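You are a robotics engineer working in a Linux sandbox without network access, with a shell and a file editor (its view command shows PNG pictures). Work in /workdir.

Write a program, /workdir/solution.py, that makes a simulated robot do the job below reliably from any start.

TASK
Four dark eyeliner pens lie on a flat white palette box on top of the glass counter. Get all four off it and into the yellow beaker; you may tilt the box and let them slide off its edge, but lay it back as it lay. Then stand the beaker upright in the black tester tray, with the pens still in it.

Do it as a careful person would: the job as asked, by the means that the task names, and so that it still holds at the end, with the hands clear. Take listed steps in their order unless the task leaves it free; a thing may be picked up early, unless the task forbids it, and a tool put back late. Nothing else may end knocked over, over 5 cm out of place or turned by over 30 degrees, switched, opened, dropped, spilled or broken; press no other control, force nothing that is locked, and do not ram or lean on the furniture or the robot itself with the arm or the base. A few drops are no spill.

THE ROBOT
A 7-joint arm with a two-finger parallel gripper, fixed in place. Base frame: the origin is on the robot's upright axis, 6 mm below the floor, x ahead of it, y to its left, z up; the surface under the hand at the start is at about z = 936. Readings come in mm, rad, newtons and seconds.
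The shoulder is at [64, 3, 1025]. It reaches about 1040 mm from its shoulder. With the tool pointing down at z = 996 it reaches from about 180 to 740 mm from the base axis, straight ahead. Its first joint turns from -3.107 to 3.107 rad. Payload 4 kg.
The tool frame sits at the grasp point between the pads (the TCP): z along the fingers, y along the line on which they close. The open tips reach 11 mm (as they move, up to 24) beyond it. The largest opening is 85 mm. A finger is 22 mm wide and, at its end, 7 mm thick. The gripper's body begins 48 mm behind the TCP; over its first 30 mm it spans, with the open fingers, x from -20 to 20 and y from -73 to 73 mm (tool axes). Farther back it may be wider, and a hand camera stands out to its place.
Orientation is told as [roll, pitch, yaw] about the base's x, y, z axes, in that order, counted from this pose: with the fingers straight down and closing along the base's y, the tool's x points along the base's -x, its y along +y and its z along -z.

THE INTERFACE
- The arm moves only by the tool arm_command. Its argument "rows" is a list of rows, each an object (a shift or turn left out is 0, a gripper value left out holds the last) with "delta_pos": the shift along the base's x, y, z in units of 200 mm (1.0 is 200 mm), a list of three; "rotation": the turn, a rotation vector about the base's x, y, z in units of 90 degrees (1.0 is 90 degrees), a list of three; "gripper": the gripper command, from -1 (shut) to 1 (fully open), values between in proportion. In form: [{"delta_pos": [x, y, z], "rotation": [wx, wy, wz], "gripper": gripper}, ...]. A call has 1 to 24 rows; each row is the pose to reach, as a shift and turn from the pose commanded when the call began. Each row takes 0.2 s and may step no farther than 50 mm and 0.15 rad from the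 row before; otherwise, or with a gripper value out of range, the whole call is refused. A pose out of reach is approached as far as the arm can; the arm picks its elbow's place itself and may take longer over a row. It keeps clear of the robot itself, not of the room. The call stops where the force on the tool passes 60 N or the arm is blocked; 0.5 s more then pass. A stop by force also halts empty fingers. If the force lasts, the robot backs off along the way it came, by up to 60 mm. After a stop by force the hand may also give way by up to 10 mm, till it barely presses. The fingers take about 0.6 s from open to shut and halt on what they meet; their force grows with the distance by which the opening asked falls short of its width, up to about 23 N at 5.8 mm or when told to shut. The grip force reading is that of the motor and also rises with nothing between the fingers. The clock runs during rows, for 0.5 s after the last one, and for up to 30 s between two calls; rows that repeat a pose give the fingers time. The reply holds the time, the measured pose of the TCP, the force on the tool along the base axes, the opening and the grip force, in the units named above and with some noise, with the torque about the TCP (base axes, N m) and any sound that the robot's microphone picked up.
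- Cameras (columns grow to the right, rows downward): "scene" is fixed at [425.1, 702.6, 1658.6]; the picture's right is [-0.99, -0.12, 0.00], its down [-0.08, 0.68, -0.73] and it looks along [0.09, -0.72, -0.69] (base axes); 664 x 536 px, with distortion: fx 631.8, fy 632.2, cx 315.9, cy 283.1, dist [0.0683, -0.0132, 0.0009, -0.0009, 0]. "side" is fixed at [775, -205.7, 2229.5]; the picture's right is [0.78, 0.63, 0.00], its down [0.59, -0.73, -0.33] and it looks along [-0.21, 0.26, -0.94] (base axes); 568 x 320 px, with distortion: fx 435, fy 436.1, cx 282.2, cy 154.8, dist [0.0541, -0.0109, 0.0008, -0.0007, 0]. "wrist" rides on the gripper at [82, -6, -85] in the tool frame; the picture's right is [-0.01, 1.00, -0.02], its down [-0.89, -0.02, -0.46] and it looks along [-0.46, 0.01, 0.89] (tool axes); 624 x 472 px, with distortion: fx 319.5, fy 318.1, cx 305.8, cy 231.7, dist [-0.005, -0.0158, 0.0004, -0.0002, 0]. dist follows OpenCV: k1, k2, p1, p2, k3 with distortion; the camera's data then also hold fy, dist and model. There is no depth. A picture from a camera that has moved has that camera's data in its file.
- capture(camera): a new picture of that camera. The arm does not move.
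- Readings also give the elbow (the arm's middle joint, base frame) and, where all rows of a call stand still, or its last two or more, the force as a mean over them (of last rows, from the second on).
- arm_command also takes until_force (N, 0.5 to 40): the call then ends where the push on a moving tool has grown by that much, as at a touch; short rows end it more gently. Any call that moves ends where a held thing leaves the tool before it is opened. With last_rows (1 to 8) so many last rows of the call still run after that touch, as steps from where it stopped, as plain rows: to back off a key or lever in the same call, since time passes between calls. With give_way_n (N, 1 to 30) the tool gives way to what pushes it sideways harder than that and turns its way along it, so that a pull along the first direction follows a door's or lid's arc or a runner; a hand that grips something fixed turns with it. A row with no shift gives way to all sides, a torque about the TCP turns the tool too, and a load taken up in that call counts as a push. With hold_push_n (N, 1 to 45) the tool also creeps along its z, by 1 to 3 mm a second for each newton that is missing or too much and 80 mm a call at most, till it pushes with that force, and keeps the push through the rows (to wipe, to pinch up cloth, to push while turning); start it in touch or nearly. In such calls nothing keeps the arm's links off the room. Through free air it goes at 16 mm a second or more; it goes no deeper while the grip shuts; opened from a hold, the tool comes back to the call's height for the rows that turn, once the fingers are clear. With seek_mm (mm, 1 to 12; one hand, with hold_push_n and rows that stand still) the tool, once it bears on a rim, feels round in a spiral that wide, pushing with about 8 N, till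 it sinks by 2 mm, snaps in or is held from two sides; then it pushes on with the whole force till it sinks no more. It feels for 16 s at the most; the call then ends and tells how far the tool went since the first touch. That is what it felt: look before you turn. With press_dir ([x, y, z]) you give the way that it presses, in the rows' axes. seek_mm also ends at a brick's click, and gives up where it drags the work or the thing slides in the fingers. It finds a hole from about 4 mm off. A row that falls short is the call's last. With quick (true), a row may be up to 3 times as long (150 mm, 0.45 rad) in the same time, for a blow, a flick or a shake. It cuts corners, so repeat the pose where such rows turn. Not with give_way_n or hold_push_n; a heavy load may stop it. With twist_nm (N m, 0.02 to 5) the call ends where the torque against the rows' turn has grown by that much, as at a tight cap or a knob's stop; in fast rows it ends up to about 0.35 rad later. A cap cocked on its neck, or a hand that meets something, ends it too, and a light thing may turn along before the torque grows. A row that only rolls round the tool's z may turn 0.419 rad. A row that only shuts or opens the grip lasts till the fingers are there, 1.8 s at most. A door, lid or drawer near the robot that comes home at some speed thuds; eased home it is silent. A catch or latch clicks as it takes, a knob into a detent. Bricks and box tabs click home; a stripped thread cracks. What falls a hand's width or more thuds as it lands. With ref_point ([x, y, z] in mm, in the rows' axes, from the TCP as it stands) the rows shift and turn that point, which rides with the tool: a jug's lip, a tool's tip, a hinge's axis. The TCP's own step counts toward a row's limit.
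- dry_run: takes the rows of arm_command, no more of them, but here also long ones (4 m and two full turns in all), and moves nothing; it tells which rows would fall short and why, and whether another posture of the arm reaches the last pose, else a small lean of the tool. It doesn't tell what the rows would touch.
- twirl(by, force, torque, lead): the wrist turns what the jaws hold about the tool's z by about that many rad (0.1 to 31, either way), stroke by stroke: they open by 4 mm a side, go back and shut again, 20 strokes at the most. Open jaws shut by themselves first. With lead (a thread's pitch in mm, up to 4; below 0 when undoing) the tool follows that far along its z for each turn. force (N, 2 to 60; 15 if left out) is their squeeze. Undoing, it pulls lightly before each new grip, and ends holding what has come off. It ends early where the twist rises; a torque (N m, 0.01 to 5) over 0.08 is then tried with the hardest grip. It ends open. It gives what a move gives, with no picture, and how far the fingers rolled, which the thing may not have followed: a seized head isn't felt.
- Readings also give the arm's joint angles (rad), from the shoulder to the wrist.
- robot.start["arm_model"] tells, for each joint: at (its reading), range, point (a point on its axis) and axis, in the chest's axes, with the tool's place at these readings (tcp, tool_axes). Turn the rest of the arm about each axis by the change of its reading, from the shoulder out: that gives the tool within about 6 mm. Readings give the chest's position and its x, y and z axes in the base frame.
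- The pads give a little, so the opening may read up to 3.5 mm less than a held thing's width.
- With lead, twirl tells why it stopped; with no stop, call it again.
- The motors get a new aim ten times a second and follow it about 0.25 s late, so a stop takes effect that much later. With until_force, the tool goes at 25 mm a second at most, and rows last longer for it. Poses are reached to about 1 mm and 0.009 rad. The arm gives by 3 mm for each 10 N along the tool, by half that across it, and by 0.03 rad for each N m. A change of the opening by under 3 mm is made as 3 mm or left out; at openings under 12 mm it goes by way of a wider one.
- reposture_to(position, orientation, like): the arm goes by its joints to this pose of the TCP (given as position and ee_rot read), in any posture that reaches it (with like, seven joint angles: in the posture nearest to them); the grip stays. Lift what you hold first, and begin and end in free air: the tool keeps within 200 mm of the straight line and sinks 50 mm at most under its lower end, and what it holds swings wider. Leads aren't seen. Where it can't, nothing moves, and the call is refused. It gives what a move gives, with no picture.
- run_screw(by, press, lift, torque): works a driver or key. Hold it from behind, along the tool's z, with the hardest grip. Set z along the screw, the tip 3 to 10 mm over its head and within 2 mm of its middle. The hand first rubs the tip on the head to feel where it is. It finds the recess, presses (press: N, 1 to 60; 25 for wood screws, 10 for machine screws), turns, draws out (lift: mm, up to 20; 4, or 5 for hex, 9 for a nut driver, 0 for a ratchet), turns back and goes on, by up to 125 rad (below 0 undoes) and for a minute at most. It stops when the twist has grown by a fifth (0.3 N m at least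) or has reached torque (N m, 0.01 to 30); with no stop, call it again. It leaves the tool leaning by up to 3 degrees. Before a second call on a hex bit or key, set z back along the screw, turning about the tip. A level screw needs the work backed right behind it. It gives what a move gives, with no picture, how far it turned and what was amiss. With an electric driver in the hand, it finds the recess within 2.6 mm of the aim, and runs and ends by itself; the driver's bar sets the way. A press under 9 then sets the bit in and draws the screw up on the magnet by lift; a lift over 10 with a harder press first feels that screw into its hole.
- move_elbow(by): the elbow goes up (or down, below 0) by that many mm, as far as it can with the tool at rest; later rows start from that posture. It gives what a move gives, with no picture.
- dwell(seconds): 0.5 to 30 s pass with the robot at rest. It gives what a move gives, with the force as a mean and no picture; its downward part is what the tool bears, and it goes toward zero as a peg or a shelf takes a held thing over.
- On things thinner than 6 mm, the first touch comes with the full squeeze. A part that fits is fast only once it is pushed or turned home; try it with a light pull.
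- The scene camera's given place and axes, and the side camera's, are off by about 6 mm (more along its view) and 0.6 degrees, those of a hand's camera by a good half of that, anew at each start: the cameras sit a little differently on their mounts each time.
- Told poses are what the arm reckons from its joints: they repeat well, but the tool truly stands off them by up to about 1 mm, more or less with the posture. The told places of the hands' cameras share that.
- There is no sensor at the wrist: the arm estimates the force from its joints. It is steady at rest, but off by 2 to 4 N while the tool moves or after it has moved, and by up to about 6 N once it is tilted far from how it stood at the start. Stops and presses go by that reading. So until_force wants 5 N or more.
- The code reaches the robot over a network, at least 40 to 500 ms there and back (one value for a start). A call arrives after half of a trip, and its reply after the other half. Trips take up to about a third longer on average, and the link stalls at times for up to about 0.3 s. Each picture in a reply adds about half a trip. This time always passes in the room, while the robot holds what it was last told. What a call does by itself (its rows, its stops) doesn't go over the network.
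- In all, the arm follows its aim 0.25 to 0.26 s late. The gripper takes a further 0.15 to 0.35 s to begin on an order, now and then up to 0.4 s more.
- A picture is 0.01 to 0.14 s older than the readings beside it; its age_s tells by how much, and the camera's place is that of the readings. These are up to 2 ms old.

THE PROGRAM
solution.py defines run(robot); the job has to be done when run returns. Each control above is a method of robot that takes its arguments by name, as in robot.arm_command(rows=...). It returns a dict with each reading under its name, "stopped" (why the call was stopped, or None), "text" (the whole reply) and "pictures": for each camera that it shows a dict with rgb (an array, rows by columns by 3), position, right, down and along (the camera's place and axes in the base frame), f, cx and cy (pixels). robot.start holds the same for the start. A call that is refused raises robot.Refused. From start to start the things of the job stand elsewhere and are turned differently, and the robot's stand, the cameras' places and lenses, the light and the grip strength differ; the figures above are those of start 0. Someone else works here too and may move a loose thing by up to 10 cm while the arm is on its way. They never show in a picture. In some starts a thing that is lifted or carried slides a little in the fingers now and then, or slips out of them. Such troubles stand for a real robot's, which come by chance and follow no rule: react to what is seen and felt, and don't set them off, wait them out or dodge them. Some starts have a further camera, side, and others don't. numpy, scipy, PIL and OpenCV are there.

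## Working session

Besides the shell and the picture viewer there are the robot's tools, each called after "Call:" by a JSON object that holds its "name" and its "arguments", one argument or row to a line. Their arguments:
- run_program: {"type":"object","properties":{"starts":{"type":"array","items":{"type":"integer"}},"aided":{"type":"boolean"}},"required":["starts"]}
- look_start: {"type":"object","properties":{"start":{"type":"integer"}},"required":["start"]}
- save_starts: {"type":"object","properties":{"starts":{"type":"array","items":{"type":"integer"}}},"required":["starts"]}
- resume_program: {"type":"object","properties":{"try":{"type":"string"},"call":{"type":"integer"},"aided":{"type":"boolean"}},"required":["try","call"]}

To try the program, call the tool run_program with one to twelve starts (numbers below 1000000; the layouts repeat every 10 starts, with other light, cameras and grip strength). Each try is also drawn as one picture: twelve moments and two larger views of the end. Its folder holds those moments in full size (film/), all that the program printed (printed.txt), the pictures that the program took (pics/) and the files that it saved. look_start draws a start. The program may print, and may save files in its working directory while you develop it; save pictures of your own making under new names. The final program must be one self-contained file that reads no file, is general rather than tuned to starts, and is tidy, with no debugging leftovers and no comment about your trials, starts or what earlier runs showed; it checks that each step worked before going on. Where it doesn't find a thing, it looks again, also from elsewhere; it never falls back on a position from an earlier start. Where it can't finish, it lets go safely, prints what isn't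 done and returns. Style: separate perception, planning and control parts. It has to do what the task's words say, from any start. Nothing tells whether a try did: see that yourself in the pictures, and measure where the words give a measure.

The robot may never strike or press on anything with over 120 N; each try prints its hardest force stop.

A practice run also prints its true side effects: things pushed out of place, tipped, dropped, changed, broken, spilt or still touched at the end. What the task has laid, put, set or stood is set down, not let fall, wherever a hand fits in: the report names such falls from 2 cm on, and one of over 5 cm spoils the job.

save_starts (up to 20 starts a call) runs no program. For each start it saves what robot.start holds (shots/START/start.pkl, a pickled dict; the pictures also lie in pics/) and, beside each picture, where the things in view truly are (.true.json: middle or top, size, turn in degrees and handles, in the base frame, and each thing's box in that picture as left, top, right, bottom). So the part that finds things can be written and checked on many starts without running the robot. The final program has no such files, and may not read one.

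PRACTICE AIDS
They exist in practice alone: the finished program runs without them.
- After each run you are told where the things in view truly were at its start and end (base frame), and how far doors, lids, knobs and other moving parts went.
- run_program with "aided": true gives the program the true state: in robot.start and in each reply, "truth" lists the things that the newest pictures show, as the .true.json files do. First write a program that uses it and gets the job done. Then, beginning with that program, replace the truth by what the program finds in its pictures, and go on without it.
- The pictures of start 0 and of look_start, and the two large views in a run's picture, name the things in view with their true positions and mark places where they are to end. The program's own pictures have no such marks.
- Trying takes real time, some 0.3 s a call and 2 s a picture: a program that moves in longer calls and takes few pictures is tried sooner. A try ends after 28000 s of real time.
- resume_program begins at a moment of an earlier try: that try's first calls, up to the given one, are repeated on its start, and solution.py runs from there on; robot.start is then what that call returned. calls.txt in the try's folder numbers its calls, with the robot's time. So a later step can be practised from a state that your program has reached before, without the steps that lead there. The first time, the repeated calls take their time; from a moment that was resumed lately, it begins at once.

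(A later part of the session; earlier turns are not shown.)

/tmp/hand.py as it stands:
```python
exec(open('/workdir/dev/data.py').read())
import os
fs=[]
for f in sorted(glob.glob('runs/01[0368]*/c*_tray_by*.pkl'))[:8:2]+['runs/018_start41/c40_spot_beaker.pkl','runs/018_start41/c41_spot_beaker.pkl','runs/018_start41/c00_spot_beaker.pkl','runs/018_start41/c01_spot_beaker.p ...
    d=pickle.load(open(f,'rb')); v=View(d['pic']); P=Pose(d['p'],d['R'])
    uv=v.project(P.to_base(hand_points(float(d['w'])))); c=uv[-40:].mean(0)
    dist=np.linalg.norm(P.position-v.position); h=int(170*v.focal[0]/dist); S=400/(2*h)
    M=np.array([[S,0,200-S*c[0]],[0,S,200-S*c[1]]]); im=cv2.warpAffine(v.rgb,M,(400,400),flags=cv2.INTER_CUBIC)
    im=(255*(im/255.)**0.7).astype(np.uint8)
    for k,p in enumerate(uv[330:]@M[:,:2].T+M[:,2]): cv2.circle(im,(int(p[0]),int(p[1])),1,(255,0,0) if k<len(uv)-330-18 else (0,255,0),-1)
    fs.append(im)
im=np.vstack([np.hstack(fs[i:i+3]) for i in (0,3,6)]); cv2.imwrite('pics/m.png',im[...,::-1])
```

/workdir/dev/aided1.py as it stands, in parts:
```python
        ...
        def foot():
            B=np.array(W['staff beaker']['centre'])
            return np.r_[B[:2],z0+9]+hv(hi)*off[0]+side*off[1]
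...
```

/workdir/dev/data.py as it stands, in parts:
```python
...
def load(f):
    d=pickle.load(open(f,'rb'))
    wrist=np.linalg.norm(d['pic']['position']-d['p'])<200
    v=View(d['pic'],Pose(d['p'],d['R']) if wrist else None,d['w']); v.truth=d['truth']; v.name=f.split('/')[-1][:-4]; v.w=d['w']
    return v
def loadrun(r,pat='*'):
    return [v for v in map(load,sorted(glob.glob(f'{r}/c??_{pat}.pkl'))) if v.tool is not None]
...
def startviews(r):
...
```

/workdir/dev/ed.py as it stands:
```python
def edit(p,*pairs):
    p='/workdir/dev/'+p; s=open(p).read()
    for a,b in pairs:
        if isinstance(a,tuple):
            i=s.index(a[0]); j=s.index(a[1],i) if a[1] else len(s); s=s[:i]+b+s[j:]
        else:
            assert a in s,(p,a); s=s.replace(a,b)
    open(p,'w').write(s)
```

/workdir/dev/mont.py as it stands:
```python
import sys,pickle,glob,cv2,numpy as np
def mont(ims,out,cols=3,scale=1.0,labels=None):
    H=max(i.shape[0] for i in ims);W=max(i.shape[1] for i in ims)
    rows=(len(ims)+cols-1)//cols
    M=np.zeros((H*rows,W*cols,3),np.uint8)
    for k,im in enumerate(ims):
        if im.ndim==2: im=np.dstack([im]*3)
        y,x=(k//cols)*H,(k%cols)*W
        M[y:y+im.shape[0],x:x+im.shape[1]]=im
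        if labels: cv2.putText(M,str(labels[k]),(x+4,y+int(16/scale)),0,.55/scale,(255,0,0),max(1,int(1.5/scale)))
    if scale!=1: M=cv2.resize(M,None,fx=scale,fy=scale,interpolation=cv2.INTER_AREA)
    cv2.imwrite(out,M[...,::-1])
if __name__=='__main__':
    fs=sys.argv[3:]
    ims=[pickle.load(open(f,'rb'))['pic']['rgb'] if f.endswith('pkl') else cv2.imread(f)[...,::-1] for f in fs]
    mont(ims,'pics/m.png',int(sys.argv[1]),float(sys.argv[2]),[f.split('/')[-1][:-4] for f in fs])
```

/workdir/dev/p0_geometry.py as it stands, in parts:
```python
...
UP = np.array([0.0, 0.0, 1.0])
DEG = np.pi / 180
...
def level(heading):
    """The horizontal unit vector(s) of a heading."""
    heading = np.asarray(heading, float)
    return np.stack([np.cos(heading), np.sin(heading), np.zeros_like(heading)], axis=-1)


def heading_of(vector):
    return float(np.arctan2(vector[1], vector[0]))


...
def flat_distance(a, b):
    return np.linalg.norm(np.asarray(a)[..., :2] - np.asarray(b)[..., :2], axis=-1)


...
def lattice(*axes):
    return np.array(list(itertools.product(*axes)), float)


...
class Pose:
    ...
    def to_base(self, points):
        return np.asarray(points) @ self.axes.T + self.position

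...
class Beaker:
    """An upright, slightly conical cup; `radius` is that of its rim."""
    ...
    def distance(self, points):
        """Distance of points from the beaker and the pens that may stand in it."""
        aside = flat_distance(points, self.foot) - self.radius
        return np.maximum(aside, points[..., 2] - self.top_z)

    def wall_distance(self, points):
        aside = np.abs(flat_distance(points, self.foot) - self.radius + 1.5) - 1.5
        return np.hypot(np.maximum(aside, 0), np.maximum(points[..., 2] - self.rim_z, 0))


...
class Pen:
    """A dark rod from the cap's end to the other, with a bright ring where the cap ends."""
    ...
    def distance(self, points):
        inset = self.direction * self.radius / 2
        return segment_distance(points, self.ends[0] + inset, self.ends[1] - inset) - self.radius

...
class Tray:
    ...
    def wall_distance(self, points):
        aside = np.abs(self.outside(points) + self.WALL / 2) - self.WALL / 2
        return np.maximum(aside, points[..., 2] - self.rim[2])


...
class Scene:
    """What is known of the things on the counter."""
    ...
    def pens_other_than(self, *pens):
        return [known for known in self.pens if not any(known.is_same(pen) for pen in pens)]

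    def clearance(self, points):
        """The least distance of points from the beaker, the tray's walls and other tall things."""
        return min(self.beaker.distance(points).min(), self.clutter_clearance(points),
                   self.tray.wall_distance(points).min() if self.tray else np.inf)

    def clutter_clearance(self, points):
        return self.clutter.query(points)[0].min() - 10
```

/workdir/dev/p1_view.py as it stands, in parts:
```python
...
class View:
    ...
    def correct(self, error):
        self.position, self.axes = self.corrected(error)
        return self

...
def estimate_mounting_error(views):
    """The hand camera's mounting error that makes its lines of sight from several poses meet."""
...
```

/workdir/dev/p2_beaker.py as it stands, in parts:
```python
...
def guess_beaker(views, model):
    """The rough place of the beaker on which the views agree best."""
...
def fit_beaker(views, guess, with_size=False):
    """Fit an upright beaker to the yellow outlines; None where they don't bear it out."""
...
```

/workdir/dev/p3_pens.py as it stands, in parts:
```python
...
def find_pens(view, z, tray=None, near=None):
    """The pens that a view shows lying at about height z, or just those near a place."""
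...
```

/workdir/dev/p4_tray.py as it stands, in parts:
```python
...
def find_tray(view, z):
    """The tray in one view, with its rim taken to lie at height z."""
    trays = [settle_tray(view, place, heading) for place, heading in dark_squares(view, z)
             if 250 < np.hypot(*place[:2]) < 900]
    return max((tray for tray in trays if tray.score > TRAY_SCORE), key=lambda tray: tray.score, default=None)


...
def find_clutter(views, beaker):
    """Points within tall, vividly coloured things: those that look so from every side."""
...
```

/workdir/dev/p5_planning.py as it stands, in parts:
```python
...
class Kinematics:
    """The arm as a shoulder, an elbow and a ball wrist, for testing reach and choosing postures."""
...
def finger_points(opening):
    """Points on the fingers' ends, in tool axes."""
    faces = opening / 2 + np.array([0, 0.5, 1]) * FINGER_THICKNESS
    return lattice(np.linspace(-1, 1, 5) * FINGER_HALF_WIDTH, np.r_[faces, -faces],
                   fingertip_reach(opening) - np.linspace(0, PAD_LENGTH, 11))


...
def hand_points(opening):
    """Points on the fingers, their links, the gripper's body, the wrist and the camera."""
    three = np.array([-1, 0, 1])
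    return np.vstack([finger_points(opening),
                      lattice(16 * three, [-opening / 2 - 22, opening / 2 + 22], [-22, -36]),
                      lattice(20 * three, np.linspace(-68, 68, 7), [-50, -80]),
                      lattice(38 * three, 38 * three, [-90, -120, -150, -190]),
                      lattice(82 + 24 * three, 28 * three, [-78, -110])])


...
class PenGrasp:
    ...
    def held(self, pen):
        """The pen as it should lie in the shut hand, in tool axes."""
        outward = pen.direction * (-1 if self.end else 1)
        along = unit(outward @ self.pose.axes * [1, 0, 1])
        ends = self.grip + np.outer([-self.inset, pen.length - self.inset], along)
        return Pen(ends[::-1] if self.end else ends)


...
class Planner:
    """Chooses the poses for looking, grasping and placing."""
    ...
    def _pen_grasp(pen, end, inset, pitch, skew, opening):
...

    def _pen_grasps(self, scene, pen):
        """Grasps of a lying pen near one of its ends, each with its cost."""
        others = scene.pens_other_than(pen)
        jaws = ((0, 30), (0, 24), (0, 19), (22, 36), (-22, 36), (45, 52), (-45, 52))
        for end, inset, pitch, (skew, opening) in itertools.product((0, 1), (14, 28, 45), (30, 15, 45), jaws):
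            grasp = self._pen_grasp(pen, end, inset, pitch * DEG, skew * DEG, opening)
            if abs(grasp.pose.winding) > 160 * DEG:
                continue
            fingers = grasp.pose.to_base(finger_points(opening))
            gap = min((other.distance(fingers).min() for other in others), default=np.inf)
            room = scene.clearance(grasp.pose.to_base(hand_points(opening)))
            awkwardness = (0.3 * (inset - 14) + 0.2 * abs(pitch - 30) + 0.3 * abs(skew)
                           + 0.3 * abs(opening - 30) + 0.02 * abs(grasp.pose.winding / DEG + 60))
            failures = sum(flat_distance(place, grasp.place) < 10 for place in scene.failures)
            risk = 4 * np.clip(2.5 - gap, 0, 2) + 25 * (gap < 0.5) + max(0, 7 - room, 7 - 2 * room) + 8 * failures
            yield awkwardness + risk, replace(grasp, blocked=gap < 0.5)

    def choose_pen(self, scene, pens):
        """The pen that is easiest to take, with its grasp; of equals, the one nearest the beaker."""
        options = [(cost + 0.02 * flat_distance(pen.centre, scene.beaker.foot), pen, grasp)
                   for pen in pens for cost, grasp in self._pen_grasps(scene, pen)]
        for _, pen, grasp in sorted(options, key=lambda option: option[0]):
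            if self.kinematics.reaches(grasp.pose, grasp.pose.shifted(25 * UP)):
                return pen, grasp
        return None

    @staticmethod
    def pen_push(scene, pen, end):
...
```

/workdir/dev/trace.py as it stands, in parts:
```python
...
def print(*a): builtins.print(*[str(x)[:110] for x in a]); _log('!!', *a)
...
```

```bash
cd /workdir && cat dev/p2_beaker.py dev/p3_pens.py dev/p4_tray.py
```

```text
# ======================================================================================
# Perception: the beaker
# ======================================================================================

LEAST_COVER_OF_A_PEN = 20
USUAL_COVER_OF_A_PEN = 65


def yellow_patches(view, pixel_size):
    """Masks of the solid yellow patches, at several levels of saturation."""
    def disc(diameter):
        size = max(3, int(diameter / pixel_size) | 1)
        return cv2.getStructuringElement(cv2.MORPH_ELLIPSE, (size, size))

    for threshold in (0.32, 0.42, 0.52):
        mask = (view.yellowness > threshold).astype(np.uint8)
        mask = cv2.morphologyEx(mask, cv2.MORPH_CLOSE, disc(3))
        mask = cv2.morphologyEx(mask, cv2.MORPH_OPEN, disc(7))
        for contour in cv2.findContours(mask, cv2.RETR_EXTERNAL, cv2.CHAIN_APPROX_NONE)[0]:
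            if cv2.contourArea(contour) * pixel_size ** 2 > 1200:
                yield cv2.fillConvexPoly(np.zeros_like(mask), cv2.convexHull(contour), 1) > 0


def spot_beakers(view, model):
    """Yellow patches shaped like an upright beaker, as (likeness, beaker), the best first."""
    z = model.foot[2] + model.height / 2

    def place_of(mask):
        return view.onto_plane([np.argwhere(mask).mean(axis=0)[::-1]], z)[0]

    found = []
    for patch in yellow_patches(view, max(view.position[2] - z, 150) / view.focal[0]):
        seen_at = place_of(patch)
        beaker, likeness = replace(model, foot=at_height(seen_at, model.foot[2])), 0.0
        for _ in range(4):
            shape = view.silhouette(beaker.outline()) & (view.clear > 0)
            if not shape.any():
                break
            likeness = (shape & patch).sum() / (shape | patch).sum()
            beaker = beaker.shifted(at_height(seen_at - place_of(shape), 0))
        if likeness > 0.62 and 250 < np.hypot(*beaker.foot[:2]) < 1000:
            found.append((likeness, beaker))
    return sorted(found, key=lambda item: -item[0])


def spot_rim(view, model):
    """The beaker, shifted to where a view best shows a yellow ring of its rim's size."""
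    ticks = np.arange(-150, 151, 2)
    shifts = lattice(ticks, ticks, [0]).reshape(len(ticks), len(ticks), 3)
    yellow, _ = view.sample(view.yellow, at_height(model.foot, model.rim_z) + shifts)
    off_rim = np.linalg.norm(shifts[50:-50, 50:-50], axis=2) - model.radius
    fit = cv2.filter2D(yellow, -1, -np.sign(off_rim) * (np.abs(off_rim) < 6))
    return model.shifted(shifts.reshape(-1, 3)[np.argmax(fit)])


def guess_beaker(views, model):
    """The rough place of the beaker on which the views agree best."""
    found = [item for view in views for item in spot_beakers(view, model)]
    groups = [[(likeness, other) for likeness, other in found
               if flat_distance(other.foot, beaker.foot) < 70] for _, beaker in found]
    if not groups:
        return None
    best = max(groups, key=lambda group: sum(likeness ** 4 for likeness, _ in group))
    return replace(model, foot=np.mean([beaker.foot for _, beaker in best], axis=0))


def outline_rays(view, beaker):
    """Lines of sight that graze the beaker: the outer edge of the yellow near its outline."""
    hull = cv2.convexHull(view.project(beaker.outline()).astype(np.float32))[:, 0]
    closed = np.vstack([hull, hull[:1]])
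    run = np.r_[0, np.cumsum(np.linalg.norm(np.diff(closed, axis=0), axis=1))]
    stations = np.linspace(0, run[-1], 140, endpoint=False)
    points = np.column_stack([np.interp(stations, run, closed[:, k]) for k in (0, 1)])
    outward = unit(np.roll(points, -1, axis=0) - np.roll(points, 1, axis=0))[:, ::-1] * [1, -1]
    outward *= np.sign(((points - points.mean(axis=0)) * outward).sum(axis=1))[:, None]
    span = 12 / view.pixel_size(beaker.foot + UP * beaker.height / 2)
    offsets = np.arange(-span - 4, span + 4, 0.5)
    lines = (points[:, None] + offsets[:, None] * outward[:, None]).astype(np.float32)

    def along(image):
        return cv2.remap(image.astype(np.float32), lines, None, cv2.INTER_LINEAR)

    yellow, clear = along(view.yellow), along(view.clear)
    chroma = along(view.rgb[..., :2].min(axis=2)) - along(view.rgb[..., 2])
    pixels = []
    for line, inside, seen, colour in zip(lines, yellow, clear, chroma):
        edge = int(np.argmax(np.cumsum(inside - 0.5)))
        if 8 <= edge < len(offsets) - 8 and seen[edge - 6:edge + 7].min() > 0.99:
            fall = np.maximum(-np.diff(colour[edge - 6:edge + 7]), 0) ** 2 + 1e-6
            pixels.append(np.average(line[edge - 6:edge + 6] + line[edge - 5:edge + 7], 0, fall) / 2)
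    return view.rays(pixels) if pixels else np.zeros((0, 3))


def grazing_gaps(origin, rays, beaker):
    """By how much rays miss the beaker's outline; negative where they cut into it."""
    shares = np.linspace(0, 1, 24)
    slopes = (rays[:, :2] / np.minimum(rays[:, 2:], -0.02))[:, None]
    drops = (beaker.foot[2] + shares * beaker.height - origin[2])[:, None]
    off_axis = origin[:2] + slopes * drops - beaker.foot[:2]
    radii = beaker.radius * (beaker.TAPER + (1 - beaker.TAPER) * shares)
    slant = (unit(off_axis) * slopes).sum(axis=2)
    return ((np.linalg.norm(off_axis, axis=2) - radii) / np.sqrt(1 + slant ** 2)).min(axis=1)


def fit_beaker(views, guess, with_size=False):
    """Fit an upright beaker to the yellow outlines; None where they don't bear it out."""
    first = np.r_[guess.foot, guess.height, guess.radius]
    free = 5 if with_size else 2
    doubt = np.array([200, 200, 30, 30, 10])[:free]

    def build(values):
        values = np.r_[values, first[free:]]
        return Beaker(values[:3], values[3], values[4])

    def gaps(values, rays):
        return np.concatenate([grazing_gaps(view.position, some, build(values))
                               for view, some in zip(views, rays)])

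    values = first[:free]
    for tolerance in (6.0, 2.0, 0.7):
        rays = [outline_rays(view, build(values)) for view in views]
        values = least_squares(lambda v: np.r_[gaps(v, rays), (v - first[:free]) / doubt], values,
                               loss="cauchy", f_scale=tolerance, max_nfev=30).x
    agreeing = np.abs(gaps(values, rays)) < 2.0
    if agreeing.sum() < 35 * len(views) or agreeing.mean() < 0.55:
        return None
    return replace(build(values), score=agreeing.sum())


def find_beaker(view, known):
    """The beaker in one view, where it was last seen or else wherever it now stands."""
    guesses = [known, spot_rim(view, known)] + [guess for _, guess in spot_beakers(view, known)]
    fits = (fit_beaker([view], guess) for guess in guesses)
    return max(filter(None, fits), key=lambda fit: fit.score, default=None)


def rim_offset(view, beaker):
    """How far off its expected place a close view from above shows the rim; infinite if not at all."""
    yellow = cv2.GaussianBlur(view.yellow, (0, 0), 3)
    ring = level(np.arange(0, 360, 6) * DEG)[:, None] * (beaker.radius + np.array([[-1.5], [1.5]]))

    def rate(shifts):
        values, _ = view.sample(yellow, at_height(beaker.foot, beaker.rim_z) + shifts[:, None, None] + ring)
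        return (values[..., 0] - values[..., 1]).mean(axis=1)

    trials = lattice(np.arange(-20, 21, 2), np.arange(-20, 21, 2), np.arange(-48, 33, 4))
    shift, score = climb(rate, trials[np.argmax(rate(trials))], [1, 1, 2], rounds=3)
    return float(np.linalg.norm(shift)) if score > 0.27 else np.inf


def covered_spots(view, beaker):
    """Where a view from above shows pens in the beaker's mouth: offsets from its middle, 2 mm apart."""
    rgb = cv2.GaussianBlur(view.rgb.astype(np.float32), (0, 0), 1.5)
    ticks = np.arange(-44, 45, 2)
    offsets = lattice(ticks, ticks, [0])
    offsets = offsets[np.linalg.norm(offsets, axis=1) < beaker.radius - 3]
    blueness, _ = view.sample(rgb[..., 2] / (rgb[..., 1] + 3), at_height(beaker.foot, beaker.rim_z) + offsets)
    return offsets[blueness > np.percentile(blueness, 25) + 0.25]


# ======================================================================================
# Perception: the pens
# ======================================================================================

PEN_SCORE = 0.42
CLEAR_PEN_SCORE = 0.6


def contrast(step):
    return step / (np.abs(step) + 0.2)


def pen_cues(view, ends, on_black=False):
    """How well rods (rows of two ends) show a pen's flanks, ring and ends, and how blotchy they are.

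    One of the flanks may be that of another pen which lies alongside.
    """
    first, span = ends[:, 0], ends[:, 1] - ends[:, 0]
    length = np.linalg.norm(span, axis=1)[:, None, None]
    along = unit(span)
    across = unit(np.cross(along, first - view.position))
    facing = np.cross(along, across)
    radius = 0.92 * Pen.SLENDERNESS * length
    margin = max(1.2, 1.3 * view.pixel_size(ends.mean(axis=(0, 1))))

    def probe(ahead, aside, out=0.0):
        ahead, aside, out = np.broadcast_arrays(ahead, aside, out)
        points = first[:, None, None] + sum(amount[..., None] * axis[:, None, None] for amount, axis
                                            in ((ahead, along), (aside, across), (out, facing)))
        return view.shades(points)

    shares = np.r_[np.linspace(0.06, 0.35, 7), np.linspace(0.47, 0.95, 11)][:, None]
    width = radius * np.interp(shares, [0.05, 0.3], [0.86, 1.0])
    shade, seen = probe(shares * length, width * [-1, -1, -0.45, 0, 0.45, 1, 1, -4, 4]
                        + margin * np.array([-1, 0.8, 0, 0, 0, -0.8, 1, -2, 2]))
    seen = seen[..., :7].all(axis=2)
    count = np.maximum(seen.sum(axis=1), 14)

    def side_means(steps):
        return (contrast(steps) * seen[..., None]).sum(axis=1) / count[:, None]

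    if on_black:
        sides = side_means(shade[..., [2, 4]] - np.minimum(shade[..., [0, 6]], shade[..., [1, 5]]))
        weaker = sides.min(axis=1)
    else:
        sides = side_means(shade[..., [0, 6]] - shade[..., [1, 5]])
        beyond = side_means(shade[..., 7:] - shade[..., 2:5].mean(axis=2, keepdims=True) - 0.3)
        weaker = np.maximum(sides.min(axis=1), 0.95 * sides.max(axis=1) * beyond.min(axis=1).clip(0))
    flanks = 0.25 * sides.max(axis=1) + 0.75 * weaker
    jumps = np.abs(np.diff(shade[..., 2:5], axis=1)).mean(axis=2) * (seen[:, 1:] & seen[:, :-1])
    blotches = np.clip(jumps - 0.06, 0, 0.3).sum(axis=1) / count

    shade, seen = probe(Pen.RING_AT * length + (margin + 2) * np.array([[-1], [0], [1]]),
                        radius * [-0.55, 0, 0.55], radius * [0.83, 1, 0.83])
    ring = 1.25 * contrast(0.4 * (shade[:, 1] - shade[:, [0, 2]].max(axis=1))).mean(axis=1) * seen[:, 1, 1]

    cosines = (unit(ends - view.position) * along[:, None]).sum(axis=2).repeat(2, axis=1)[..., None]
    bulge = 0.5 * radius * np.abs(cosines) / np.sqrt(1.01 - cosines ** 2)
    shade, seen = probe(length * [[0], [0], [1], [1]] + bulge * [[-1], [-1], [1], [1]]
                        + (margin + 0.3) * np.array([[-1], [1], [1], [-1]]), radius * [-0.4, 0, 0.4])
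    steps = (shade[:, 0::2] - shade[:, 1::2]) * (-1 if on_black else 1)
    tips = (contrast(steps) * seen[:, 0::2]).mean(axis=(1, 2))
    return flanks, ring, tips, blotches


def pen_scores(view, ends, on_black=False):
    flanks, ring, tips, blotches = pen_cues(view, ends, on_black)
    return 0.35 * flanks + 0.2 * ring + 0.3 * np.minimum(flanks, ring) + 0.15 * tips - 2 * blotches


def ring_spots(view, centre, half_size):
    """The places of short bright dashes across dark stretches, on a level plane."""
    shade, seen = view.from_above(centre, half_size, 1.0)
    x, y = np.meshgrid(np.arange(-22, 23), np.arange(-22, 23))
    responses = []
    for heading in np.arange(0, 180, 10) * DEG:
        ahead = np.abs(x * np.cos(heading) + y * np.sin(heading))
        aside = np.abs(y * np.cos(heading) - x * np.sin(heading))
        dash = (np.clip(1.2 - ahead, 0, 1) * (aside < 4))[17:-17, 17:-17]
        smooth = cv2.filter2D(shade, -1, (dash / dash.sum()).astype(np.float32))
        stretch = (aside < 0.55) & (ahead > 4) & (ahead < 22)
        responses.append(smooth - cv2.dilate(smooth, stretch.astype(np.uint8)))
    best = np.max(responses, axis=0) * seen
    rows, columns = np.nonzero((best > 0.05) & (best == cv2.dilate(best, np.ones((9, 9), np.uint8))))
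    strongest = np.argsort(-best[rows, columns])[:110]
    rows, columns = rows[strongest], columns[strongest]
    return centre + np.column_stack([columns - len(best) // 2, rows - len(best) // 2, 0 * rows])


def grounds_at(tray, point):
    """Whether a pen there may lie on black: within the tray, unless glare lightens its floor."""
    return (False, True) if tray is not None and tray.outside(point) < 0 else (False,)


def settle_pen(view, pen, on_black):
    """Shift, turn and stretch a level pen till it fits one view best."""
    def build(rows):
        half = level(heading_of(pen.direction) + rows[:, 2]) * (pen.length + rows[:, 3:]) / 2
        centre = pen.centre + rows[:, :1] * pen.direction + rows[:, 1:2] * np.cross(UP, pen.direction)
        return np.stack([centre - half, centre + half], axis=1)

    def rate(rows):
        return pen_scores(view, build(rows), on_black) - 2 * (rows[:, 3] / pen.length) ** 2

    best, _ = climb(rate, np.zeros(4), [1, 1, 1.5 * DEG, 0], rounds=4)
    stretches = best + np.outer(np.linspace(-0.14, 0.14, 29) * pen.length, [0.5 - Pen.RING_AT, 0, 0, 1])
    best, score = climb(rate, stretches[np.argmax(rate(stretches))], [0.6, 0.5, 0.5 * DEG, 1], rounds=4)
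    return Pen(build(best[None])[0], score)


def distinct(pens):
    """Of pens that are the same one, keep the clearest; the clearest of all comes first."""
    kept = []
    for pen in sorted(pens, key=lambda pen: -pen.score):
        if not any(other.is_same(pen) for other in kept):
            kept.append(pen)
    return kept


def pens_through(view, ring, on_black):
    """The likeliest pens with their ring near a place."""
    def build(rows):
        along = level(rows[:, 0])
        places = ring + rows[:, 1:2] * np.cross(UP, along) + rows[:, 2:] * along
        return places[:, None] + along[:, None] * Pen.USUAL_LENGTH * (np.array([[0], [1]]) - Pen.RING_AT)

    headings = np.arange(0, 180, 3) * DEG
    flanks, _, _, blotches = pen_cues(
        view, build(lattice(np.r_[headings, headings + np.pi], [-3, -1.5, 0, 1.5, 3], [0])), on_black)
    fit = (flanks - blotches).reshape(2, len(headings), -1).max(axis=(0, 2))
    peaks = (fit > max(0.25, 0.7 * fit.max())) & (fit >= np.roll(fit, 1)) & (fit >= np.roll(fit, -1))
    for way in np.r_[headings[peaks], headings[peaks] + np.pi]:
        rods = build(lattice(way + np.arange(-3, 4, 1.5) * DEG, np.arange(-4, 5), np.arange(-4, 5)))
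        scores = pen_scores(view, rods, on_black)
        if scores.max() > 0.6 * PEN_SCORE:
            yield settle_pen(view, Pen(rods[np.argmax(scores)]), on_black)


def find_pens(view, z, tray=None, near=None):
    """The pens that a view shows lying at about height z, or just those near a place."""
    centre = view.onto_plane([view.middle], z)[0] if near is None else at_height(near, z)
    half_size = min(330, 0.55 * view.shape[1] * view.pixel_size(centre)) if near is None else 45
    return distinct([pen for ring in ring_spots(view, centre + 5 * UP, half_size) - 5 * UP
                     for on_black in grounds_at(tray, ring)
                     for pen in pens_through(view, ring, on_black) if pen.score > PEN_SCORE])


def nearest_pen(pens, pen):
    """Of some pens, the one that may be a given one seen from elsewhere."""
    near = [other for other in pens if flat_distance(other.centre, pen.centre) < 26]
    return min(near, key=lambda other: flat_distance(other.centre, pen.centre), default=None)


def shows_whole(view, pen):
    flanks = np.outer([-2, 2], pen.radius * np.cross(UP, pen.direction))
    return bool(view.sees(np.linspace(*pen.ends, 9)[:, None] + flanks).all())


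def locate_pen(view, other, pen, surface_z, tray):
    """A pen seen in one view, with its ends at the heights where the other view shows them."""
    sights = (pen.ends - view.position) / (pen.ends[:, 2:] - view.position[2])

    def build(rows):
        levels = rows[:, :1] + rows[:, 1:] * [-1, 1]
        return pen.ends + sights * (levels - pen.ends[:, 2])[..., None]

    def rate(rows):
        scores = [pen_scores(other, build(rows), on_black) for on_black in grounds_at(tray, pen.centre)]
        return np.max(scores, axis=0) - 0.004 * np.abs(rows[:, 1])

    trials = lattice(surface_z + np.arange(-20, 50, 1.5), np.arange(-16, 17, 2))
    best, score = climb(rate, trials[np.argmax(rate(trials))], [1, 1], rounds=3)
    if score < 0.8 * PEN_SCORE or best[0] < surface_z - 8:
        return None
    return Pen(build(best[None])[0], pen.score)


def find_held_pen(view, pen, pivot):
    """The pen between the pads, in tool axes: it may have slid, and swung about `pivot`."""
    def build(rows):
        turns = Rotation.from_rotvec(rows[:, 1:] * [0, 1, 0]).as_matrix()
        slid = pen.ends - pivot + rows[:, :1, None] * pen.direction
        return pivot + slid @ turns.transpose(0, 2, 1)

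    def rate(rows):
        cues = [pen_cues(view, view.tool.to_base(build(rows) + [0, aside, 0])) for aside in (-1, 0, 1)]
        fit = np.max([0.5 * flanks + 0.25 * ring + 0.5 * tips - blotches
                      for flanks, ring, tips, blotches in cues], axis=0)
        return fit - 0.001 * np.abs(rows[:, 0]) - 0.05 * np.abs(rows[:, 1])

    trials = lattice(np.arange(-45, 19, 1.0), np.arange(-45, 16, 1.5) * DEG)
    best, score = climb(rate, trials[np.argmax(rate(trials))], [0.7, DEG], rounds=3)
    ends = build(best[None])[0]
    return Pen(ends, score) if score > 0.55 and np.abs(ends - pen.ends).max() > 5 else pen


# ======================================================================================
# Perception: the tray and other things
# ======================================================================================

TRAY_SCORE = 0.58
TRAY_HALF_SIZE = 71.0


def tray_scores(view, rows):
    """How well rectangles (rows of x, y, z, heading, two half sizes) show a black, plain rim."""
    normals = level(rows[:, 3:4] + np.arange(4) * np.pi / 2)
    halves = rows[:, [4, 5, 4, 5]]
    middles = rows[:, None, :3] + normals * halves[..., None]
    spans = np.roll(normals, 1, axis=1) * (np.roll(halves, 1, axis=1) - 16)[..., None]
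    edges = middles[:, :, None] + spans[:, :, None] * np.linspace(-1, 1, 16)[:, None]
    margin = max(1.5, 1.5 * view.pixel_size(rows[0, :3]))
    points = edges[:, :, :, None] + normals[:, :, None, None] * np.array([[margin], [-margin], [-9], [-14]])
    shade, seen = view.shades(points)
    seen = seen.all(axis=3)
    black = np.clip((view.usual_shade - 0.5 - shade[..., 1:].mean(axis=3)) / 0.4, 0, 1)
    sides = (contrast(shade[..., 0] - shade[..., 1]) * black * seen).sum(axis=2)
    sides /= np.maximum(seen.sum(axis=2), 10)
    return (sides.mean(axis=1) + sides.min(axis=1)) / 2


def dark_squares(view, z):
    """Places and headings where a view shows four edges round a dark square of a tray's size."""
    step = 3.0
    centre = view.onto_plane([view.middle], z)[0]
    shade, seen = view.from_above(centre, min(600, 0.6 * view.shape[1] * view.pixel_size(centre)), step)
    black = np.clip((view.usual_shade - 0.5 - shade) / 0.4, 0, 1) * seen
    middle, reach = len(shade) // 2, round(TRAY_HALF_SIZE / step)
    found = []
    for degrees in range(0, 90, 3):
        turn = cv2.getRotationMatrix2D((middle, middle), degrees, 1)
        turned, dark = (cv2.warpAffine(image, turn, shade.shape) for image in (shade, black))
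        sides = []
        for quarter in range(4):
            image = np.rot90(turned, quarter)
            edge = contrast(np.roll(image, 2, axis=0) - image) * np.rot90(dark, quarter)
            edge = cv2.dilate(cv2.blur(edge, (int(1.5 * reach), 1)), np.ones((7, 1), np.uint8))
            sides.append(np.rot90(np.roll(edge, reach - 1, axis=0), -quarter))
        score = (np.mean(sides, axis=0) + np.min(sides, axis=0)) * cv2.blur(dark, (2 * reach, 2 * reach))
        _, best, _, spot = cv2.minMaxLoc(cv2.blur(score, (3, 3)))
        offset = (np.array(spot) - middle) * step @ level(np.array([degrees, degrees + 90]) * DEG)
        found.append((best, centre + offset, degrees * DEG))
    found.sort(key=lambda item: -item[0])
    return [(place, heading) for _, place, heading in found[:6]]


def settle_tray(view, place, heading):
    """Move each side of a square to the nearby edge, then polish the whole."""
    row = np.r_[place, heading, TRAY_HALF_SIZE, TRAY_HALF_SIZE]
    for side in (0, 1, 2, 3):
        outward = np.r_[level(heading + side * np.pi / 2), 0, 1 - side % 2, side % 2] / 2
        trials = row + np.outer(np.arange(-13, 13.5, 1.0), outward)
        row = trials[np.argmax(tray_scores(view, trials))]
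    row, score = climb(lambda rows: tray_scores(view, rows), row, [1, 1, 0, 1.5 * DEG, 1, 1], rounds=5)
    return Tray(row[:3], row[3], row[4:], score)


def find_tray(view, z):
    """The tray in one view, with its rim taken to lie at height z."""
    trays = [settle_tray(view, place, heading) for place, heading in dark_squares(view, z)
             if 250 < np.hypot(*place[:2]) < 900]
    return max((tray for tray in trays if tray.score > TRAY_SCORE), key=lambda tray: tray.score, default=None)


def has_moved(before, after):
    """Whether the cameras that showed the tray clearly both times now show it elsewhere."""
    shifts = [flat_distance(before[camera].rim, after[camera].rim) for camera in before
              if camera in after and before[camera].score > TRAY_SCORE + 0.08]
    return min(shifts, default=0) > 15


def find_clutter(views, beaker):
    """Points within tall, vividly coloured things: those that look so from every side."""
    points = beaker.foot + lattice(np.arange(-520, 200, 10), np.arange(-450, 450, 10), np.arange(30, 170, 10))
    points = points[flat_distance(points, beaker.foot) > 100].reshape(-1, 14, 3)
    seen_by, vivid_in = 0, 0
    for view in views:
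        rgb = view.rgb.astype(np.float32)
        vivid = (rgb.min(axis=2) + 10 < 0.62 * rgb.max(axis=2)).astype(np.uint8)
        values, seen = view.sample(cv2.morphologyEx(vivid, cv2.MORPH_OPEN, np.ones((5, 5))), points)
        seen_by, vivid_in = seen_by + seen, vivid_in + seen * values
    return cKDTree(points[(vivid_in >= 3) & (vivid_in >= 0.75 * seen_by)])
```

```bash
cd /workdir && python3 - <<'E'
exec(open('/workdir/dev/ed.py').read())
edit('p5_planning.py',
('''    """Points on the fingers, their links, the gripper's body, the wrist and the camera."""''',
 '''    """Points on the fingers, their links, the gripper's body and back, the wrist and the camera."""'''),
('''                      lattice(38 * three, 38 * three, [-90, -120, -150, -190]),
                      lattice(82 + 24 * three, 28 * three, [-78, -110])])''',
'''                      lattice([-56], 24 * three, [-72, -100]),
                      lattice(38 * three, 38 * three, [-90, -120, -150, -190]),
                      lattice([68], 45 * three, [-125, -155]),
                      lattice(86 + 20 * three, 22 * three, [-76, -112])])'''),
)
E
sed -i 's/if k<len(uv)-330-18 else (0,255,0)/if k<len(uv)-330-24 and not 54<=k<60 else (0,255,0)/; s/,1,(255,0,0)/,2,(255,0,0)/; s/h=int(170/h=int(130/' /tmp/hand.py
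sed -i "s#^for f in .*#for f in sorted(glob.glob('runs/01[0368]*/c*_tray_by*.pkl'))[8:80:8][:9]:#" /tmp/hand.py; sed -i 's/c=uv\[-40:\].mean(0)/c=uv[-100:].mean(0)/' /tmp/hand.py; python3 /tmp/hand.py
```

```text
(no output)
```

View /workdir/pics/m.png

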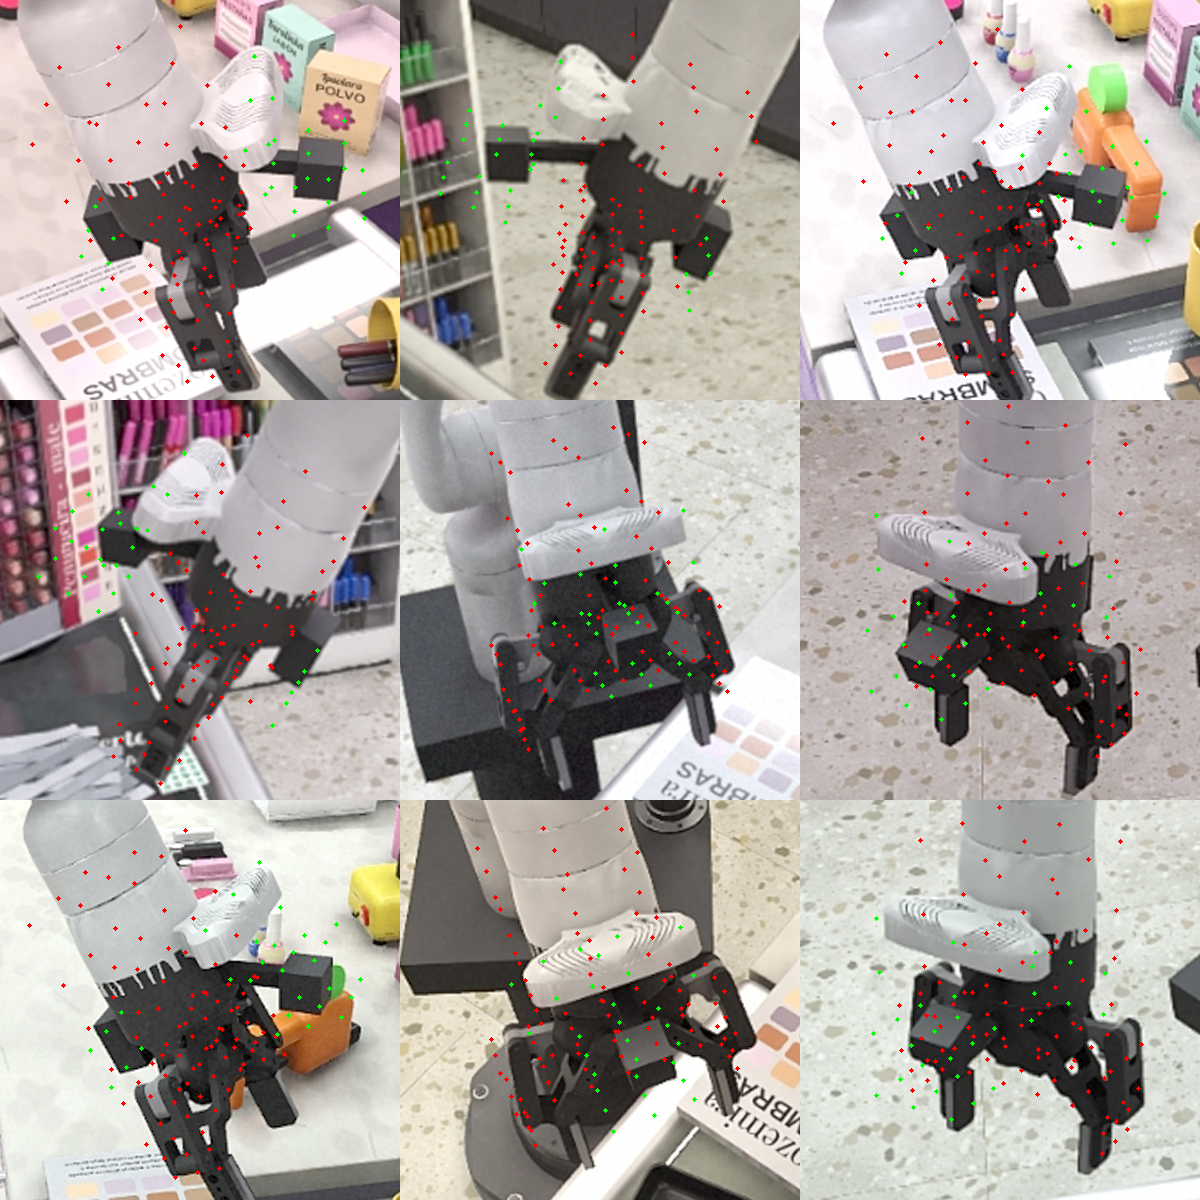

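```bash
cd /workdir && python3 - <<'E'
exec(open('/workdir/dev/ed.py').read())
edit('p5_planning.py',
('lattice(86 + 20 * three, 22 * three, [-76, -112])','lattice(83 + 17 * three, 19 * three, [-78, -110])'),
(('    def _pen_grasps(self','    def choose_pen'),
'''    def _pen_grasps(self, scene, pen):
        """Grasps of a lying pen near one of its ends, each with its cost.

        Jaws that stand askew swing the pen round as they shut, so its way must be free.
        """
        others = scene.pens_other_than(pen)

        def gap_to_others(points):
            return min((other.distance(points).min() for other in others), default=np.inf)

        jaws = ((0, 30), (0, 24), (0, 19), (22, 36), (-22, 36)) + EXTRA
        for end, inset, pitch, (skew, opening) in itertools.product((0, 1), (14, 28, 45), (30, 15, 45), jaws):
            grasp = self._pen_grasp(pen, end, inset, pitch * DEG, skew * DEG, opening)
            swept = np.linspace(pen.ends[1 - end], grasp.pose.to_base(grasp.held(pen).ends[1 - end]), 5)[1:]
            if skew and min(gap_to_others(swept), scene.clearance(swept)) < pen.radius + 3:
                continue
            gap = gap_to_others(grasp.pose.to_base(finger_points(opening)))
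            hand = grasp.pose.to_base(hand_points(opening))
            room = scene.clearance(hand)
            awkwardness = (0.3 * (inset - 14) + 0.2 * abs(pitch - 30) + 0.3 * abs(skew)
                           + 0.3 * abs(opening - 30) + 0.02 * abs(grasp.pose.winding / DEG + 60))
            failures = sum(flat_distance(place, grasp.place) < 10 for place in scene.failures)
            risk = (4 * np.clip(2.5 - gap, 0, 2) + 25 * (gap < 0.5) + 8 * failures
                    + max(0, 7 - room, 7 - 2 * room) + 5 * max(0, 4 - scene.beaker.distance(hand).min()))
            yield awkwardness + risk, replace(grasp, blocked=gap < 0.5)

'''))
E
cat > dev/t_round.py <<'E'
exec(open('/workdir/dev/data.py').read())
EXTRA=()
s=pickle.load(open('shots/0/start.pkl','rb')); K=Kinematics(s)
def scene_of(r):
    V=loadrun(r,'survey'); e=estimate_mounting_error(V); [v.correct(e) for v in V]
    b=fit_beaker(V,guess_beaker(V,Beaker(930*UP)),True); sc=Scene(b.foot[2],b)
    sc.clutter=find_clutter(V+startviews(r),b); sc.tray=next(t for t in (find_tray(v,b.foot[2]+28) for v in V) if t)
    sc.first=[p for p in find_pens(V[0],b.foot[2]+18,sc.tray) if p.score>.6]
    return sc,Planner(K,V[0])
rng=np.random.default_rng(1)
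if __name__=='__main__':
  res=[]
  for r in sorted(glob.glob('runs/007_*')):
    sc,P=scene_of(r); b=sc.beaker; n=0
    while n<12:
        c=b.foot+rng.uniform(40,120)*level(heading_of(-b.foot)+rng.uniform(-1.7,1.7))+6*UP; u=level(rng.uniform(0,6.3))*57
        pen=Pen(np.array([c-u,c+u])); pts=np.linspace(*pen.ends,20)
        if b.distance(pts).min()<0 or sc.tray.wall_distance(pts).min()<6 or sc.clutter_clearance(pts+25*UP)<0: continue
        n+=1; row=[]
        for EXTRA in ((),((45,52),(-45,52))):
            ch=P.choose_pen(sc,[pen])
            if ch is None: row+=[-99,-99,0]; continue
            g=ch[1]; h=g.pose.to_base(hand_points(g.opening)); row+=[b.distance(h).min(),sc.clearance(h),g.opening]
        res.append(row+[b.distance(pts).min()])
    EXTRA=(); sc.pens=sc.first
    print(r,[(g.end,g.inset,g.opening,round(np.linalg.norm(g.pose.swing)/DEG),round(sc.clearance(g.pose.to_base(hand_points(30))))) for g in (P.choose_pen(sc,[p])[1] for p in sc.first)])
  res=np.array(res); print(len(res)); print(res[(res[:,1]<3)|(res[:,4]<3)]); print([(o,(res[:,2]==o).sum()) for o in (19,24,30,36)])
E
time python3 dev/t_round.py
```

```text
runs/007_start100 [(0, 14, 30, 30, 102), (0, 14, 30, 30, 35), (0, 14, 30, 30, 5), (0, 14, 30, 30, 68)]
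runs/007_start101 [(0, 14, 30, 30, 155), (0, 14, 30, 30, 150), (0, 14, 30, 30, 125), (0, 14, 30, 30, 91)]
runs/007_start102 [(0, 14, 30, 30, 102), (0, 14, 30, 30, 33), (0, 14, 30, 30, 66), (1, 14, 30, 30, 34)]
runs/007_start103 [(0, 14, 30, 30, 143), (0, 14, 30, 30, 27), (0, 14, 30, 30, 103), (0, 14, 30, 30, 64)]
runs/007_start104 [(0, 14, 30, 30, 128), (0, 14, 30, 30, 70), (0, 14, 30, 30, 107), (0, 14, 30, 30, 33)]
runs/007_start105 [(0, 14, 30, 30, 115), (0, 14, 30, 30, 84), (0, 14, 30, 30, 46), (0, 14, 30, 30, 6)]
runs/007_start106 [(0, 14, 30, 30, 88), (0, 14, 30, 30, 35), (0, 14, 30, 30, 55), (0, 14, 30, 30, 4)]
runs/007_start107 [(0, 14, 30, 30, 125), (0, 14, 30, 30, 63), (0, 14, 30, 30, 28), (0, 14, 30, 30, 93)]
runs/007_start108 [(0, 14, 30, 30, 144), (0, 14, 30, 30, 109), (0, 14, 30, 30, 73), (0, 14, 30, 30, 40)]
runs/007_start109 [(0, 14, 30, 30, 112), (0, 14, 30, 30, 85), (0, 14, 30, 30, 142), (0, 14, 30, 30, 56)]
120
[[ 76.2  -6.7  30.   76.2  -6.7  30.   20.9]
 [ -6.3  -6.3  19.   -1.6  -1.6  52.   10.2]
 [ -0.8  -1.9  36.   -0.8  -1.9  36.    4.7]
 [  5.7   2.5  30.    5.7   2.5  30.    7.6]
 [ -7.7  -7.7  19.   -7.7  -7.7  19.   11.2]
 [  2.   -0.2  19.    2.   -0.2  19.    1.9]
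 [ 78.1  -9.1  36.   78.1  -9.1  36.    9.5]
 [ -3.1  -7.9  30.    0.9   0.9  52.    8.6]
 [  4.6  -3.4  36.    4.6  -3.4  36.    8.3]
 [-10.2 -10.2  19.    2.1   2.1  52.    2.6]
 [-14.6 -14.6  36.   75.3  72.3  52.   16.4]
 [  1.6   1.6  36.    1.6   1.6  36.    6.7]
 [ -2.6  -2.6  36.   -2.6  -2.6  36.    2.7]
 [-14.3 -14.3  19.   -2.2  -2.2  52.    0.8]
 [-18.4 -18.4  30.  -13.6 -13.6  52.   12.7]
 [  2.1   2.1  36.    4.9   4.9  52.   37.4]
 [  1.1   1.1  19.    1.1   1.1  19.   13. ]
 [ -5.3  -5.3  19.   -5.3  -5.3  19.   18.2]
 [ -0.9  -0.9  36.   -0.9  -0.9  36.    3.7]
 [  5.9   1.5  36.    5.9   1.5  36.   34.4]
 [ -9.9  -9.9  19.   -9.9  -9.9  19.   10.5]
 [ -2.9  -2.9  19.   -2.9  -2.9  19.   10.2]
 [ -3.1  -3.1  30.   -3.1  -3.1  30.    4.9]
 [-11.5 -11.5  36.   -6.6  -6.6  52.   14.7]
 [ 15.8   1.5  36.   15.8   1.5  36.   50.4]
 [ 28.7   0.2  19.   28.7   0.2  19.   41.6]
 [  9.    2.6  30.    9.    2.6  30.   67.4]
 [-22.7 -22.7  36.  -17.  -17.   52.    3.5]]
[(19, np.int64(14)), (24, np.int64(3)), (30, np.int64(87)), (36, np.int64(16))]
real	0m51.152s
user	0m48.430s
sys	0m0.578s
```

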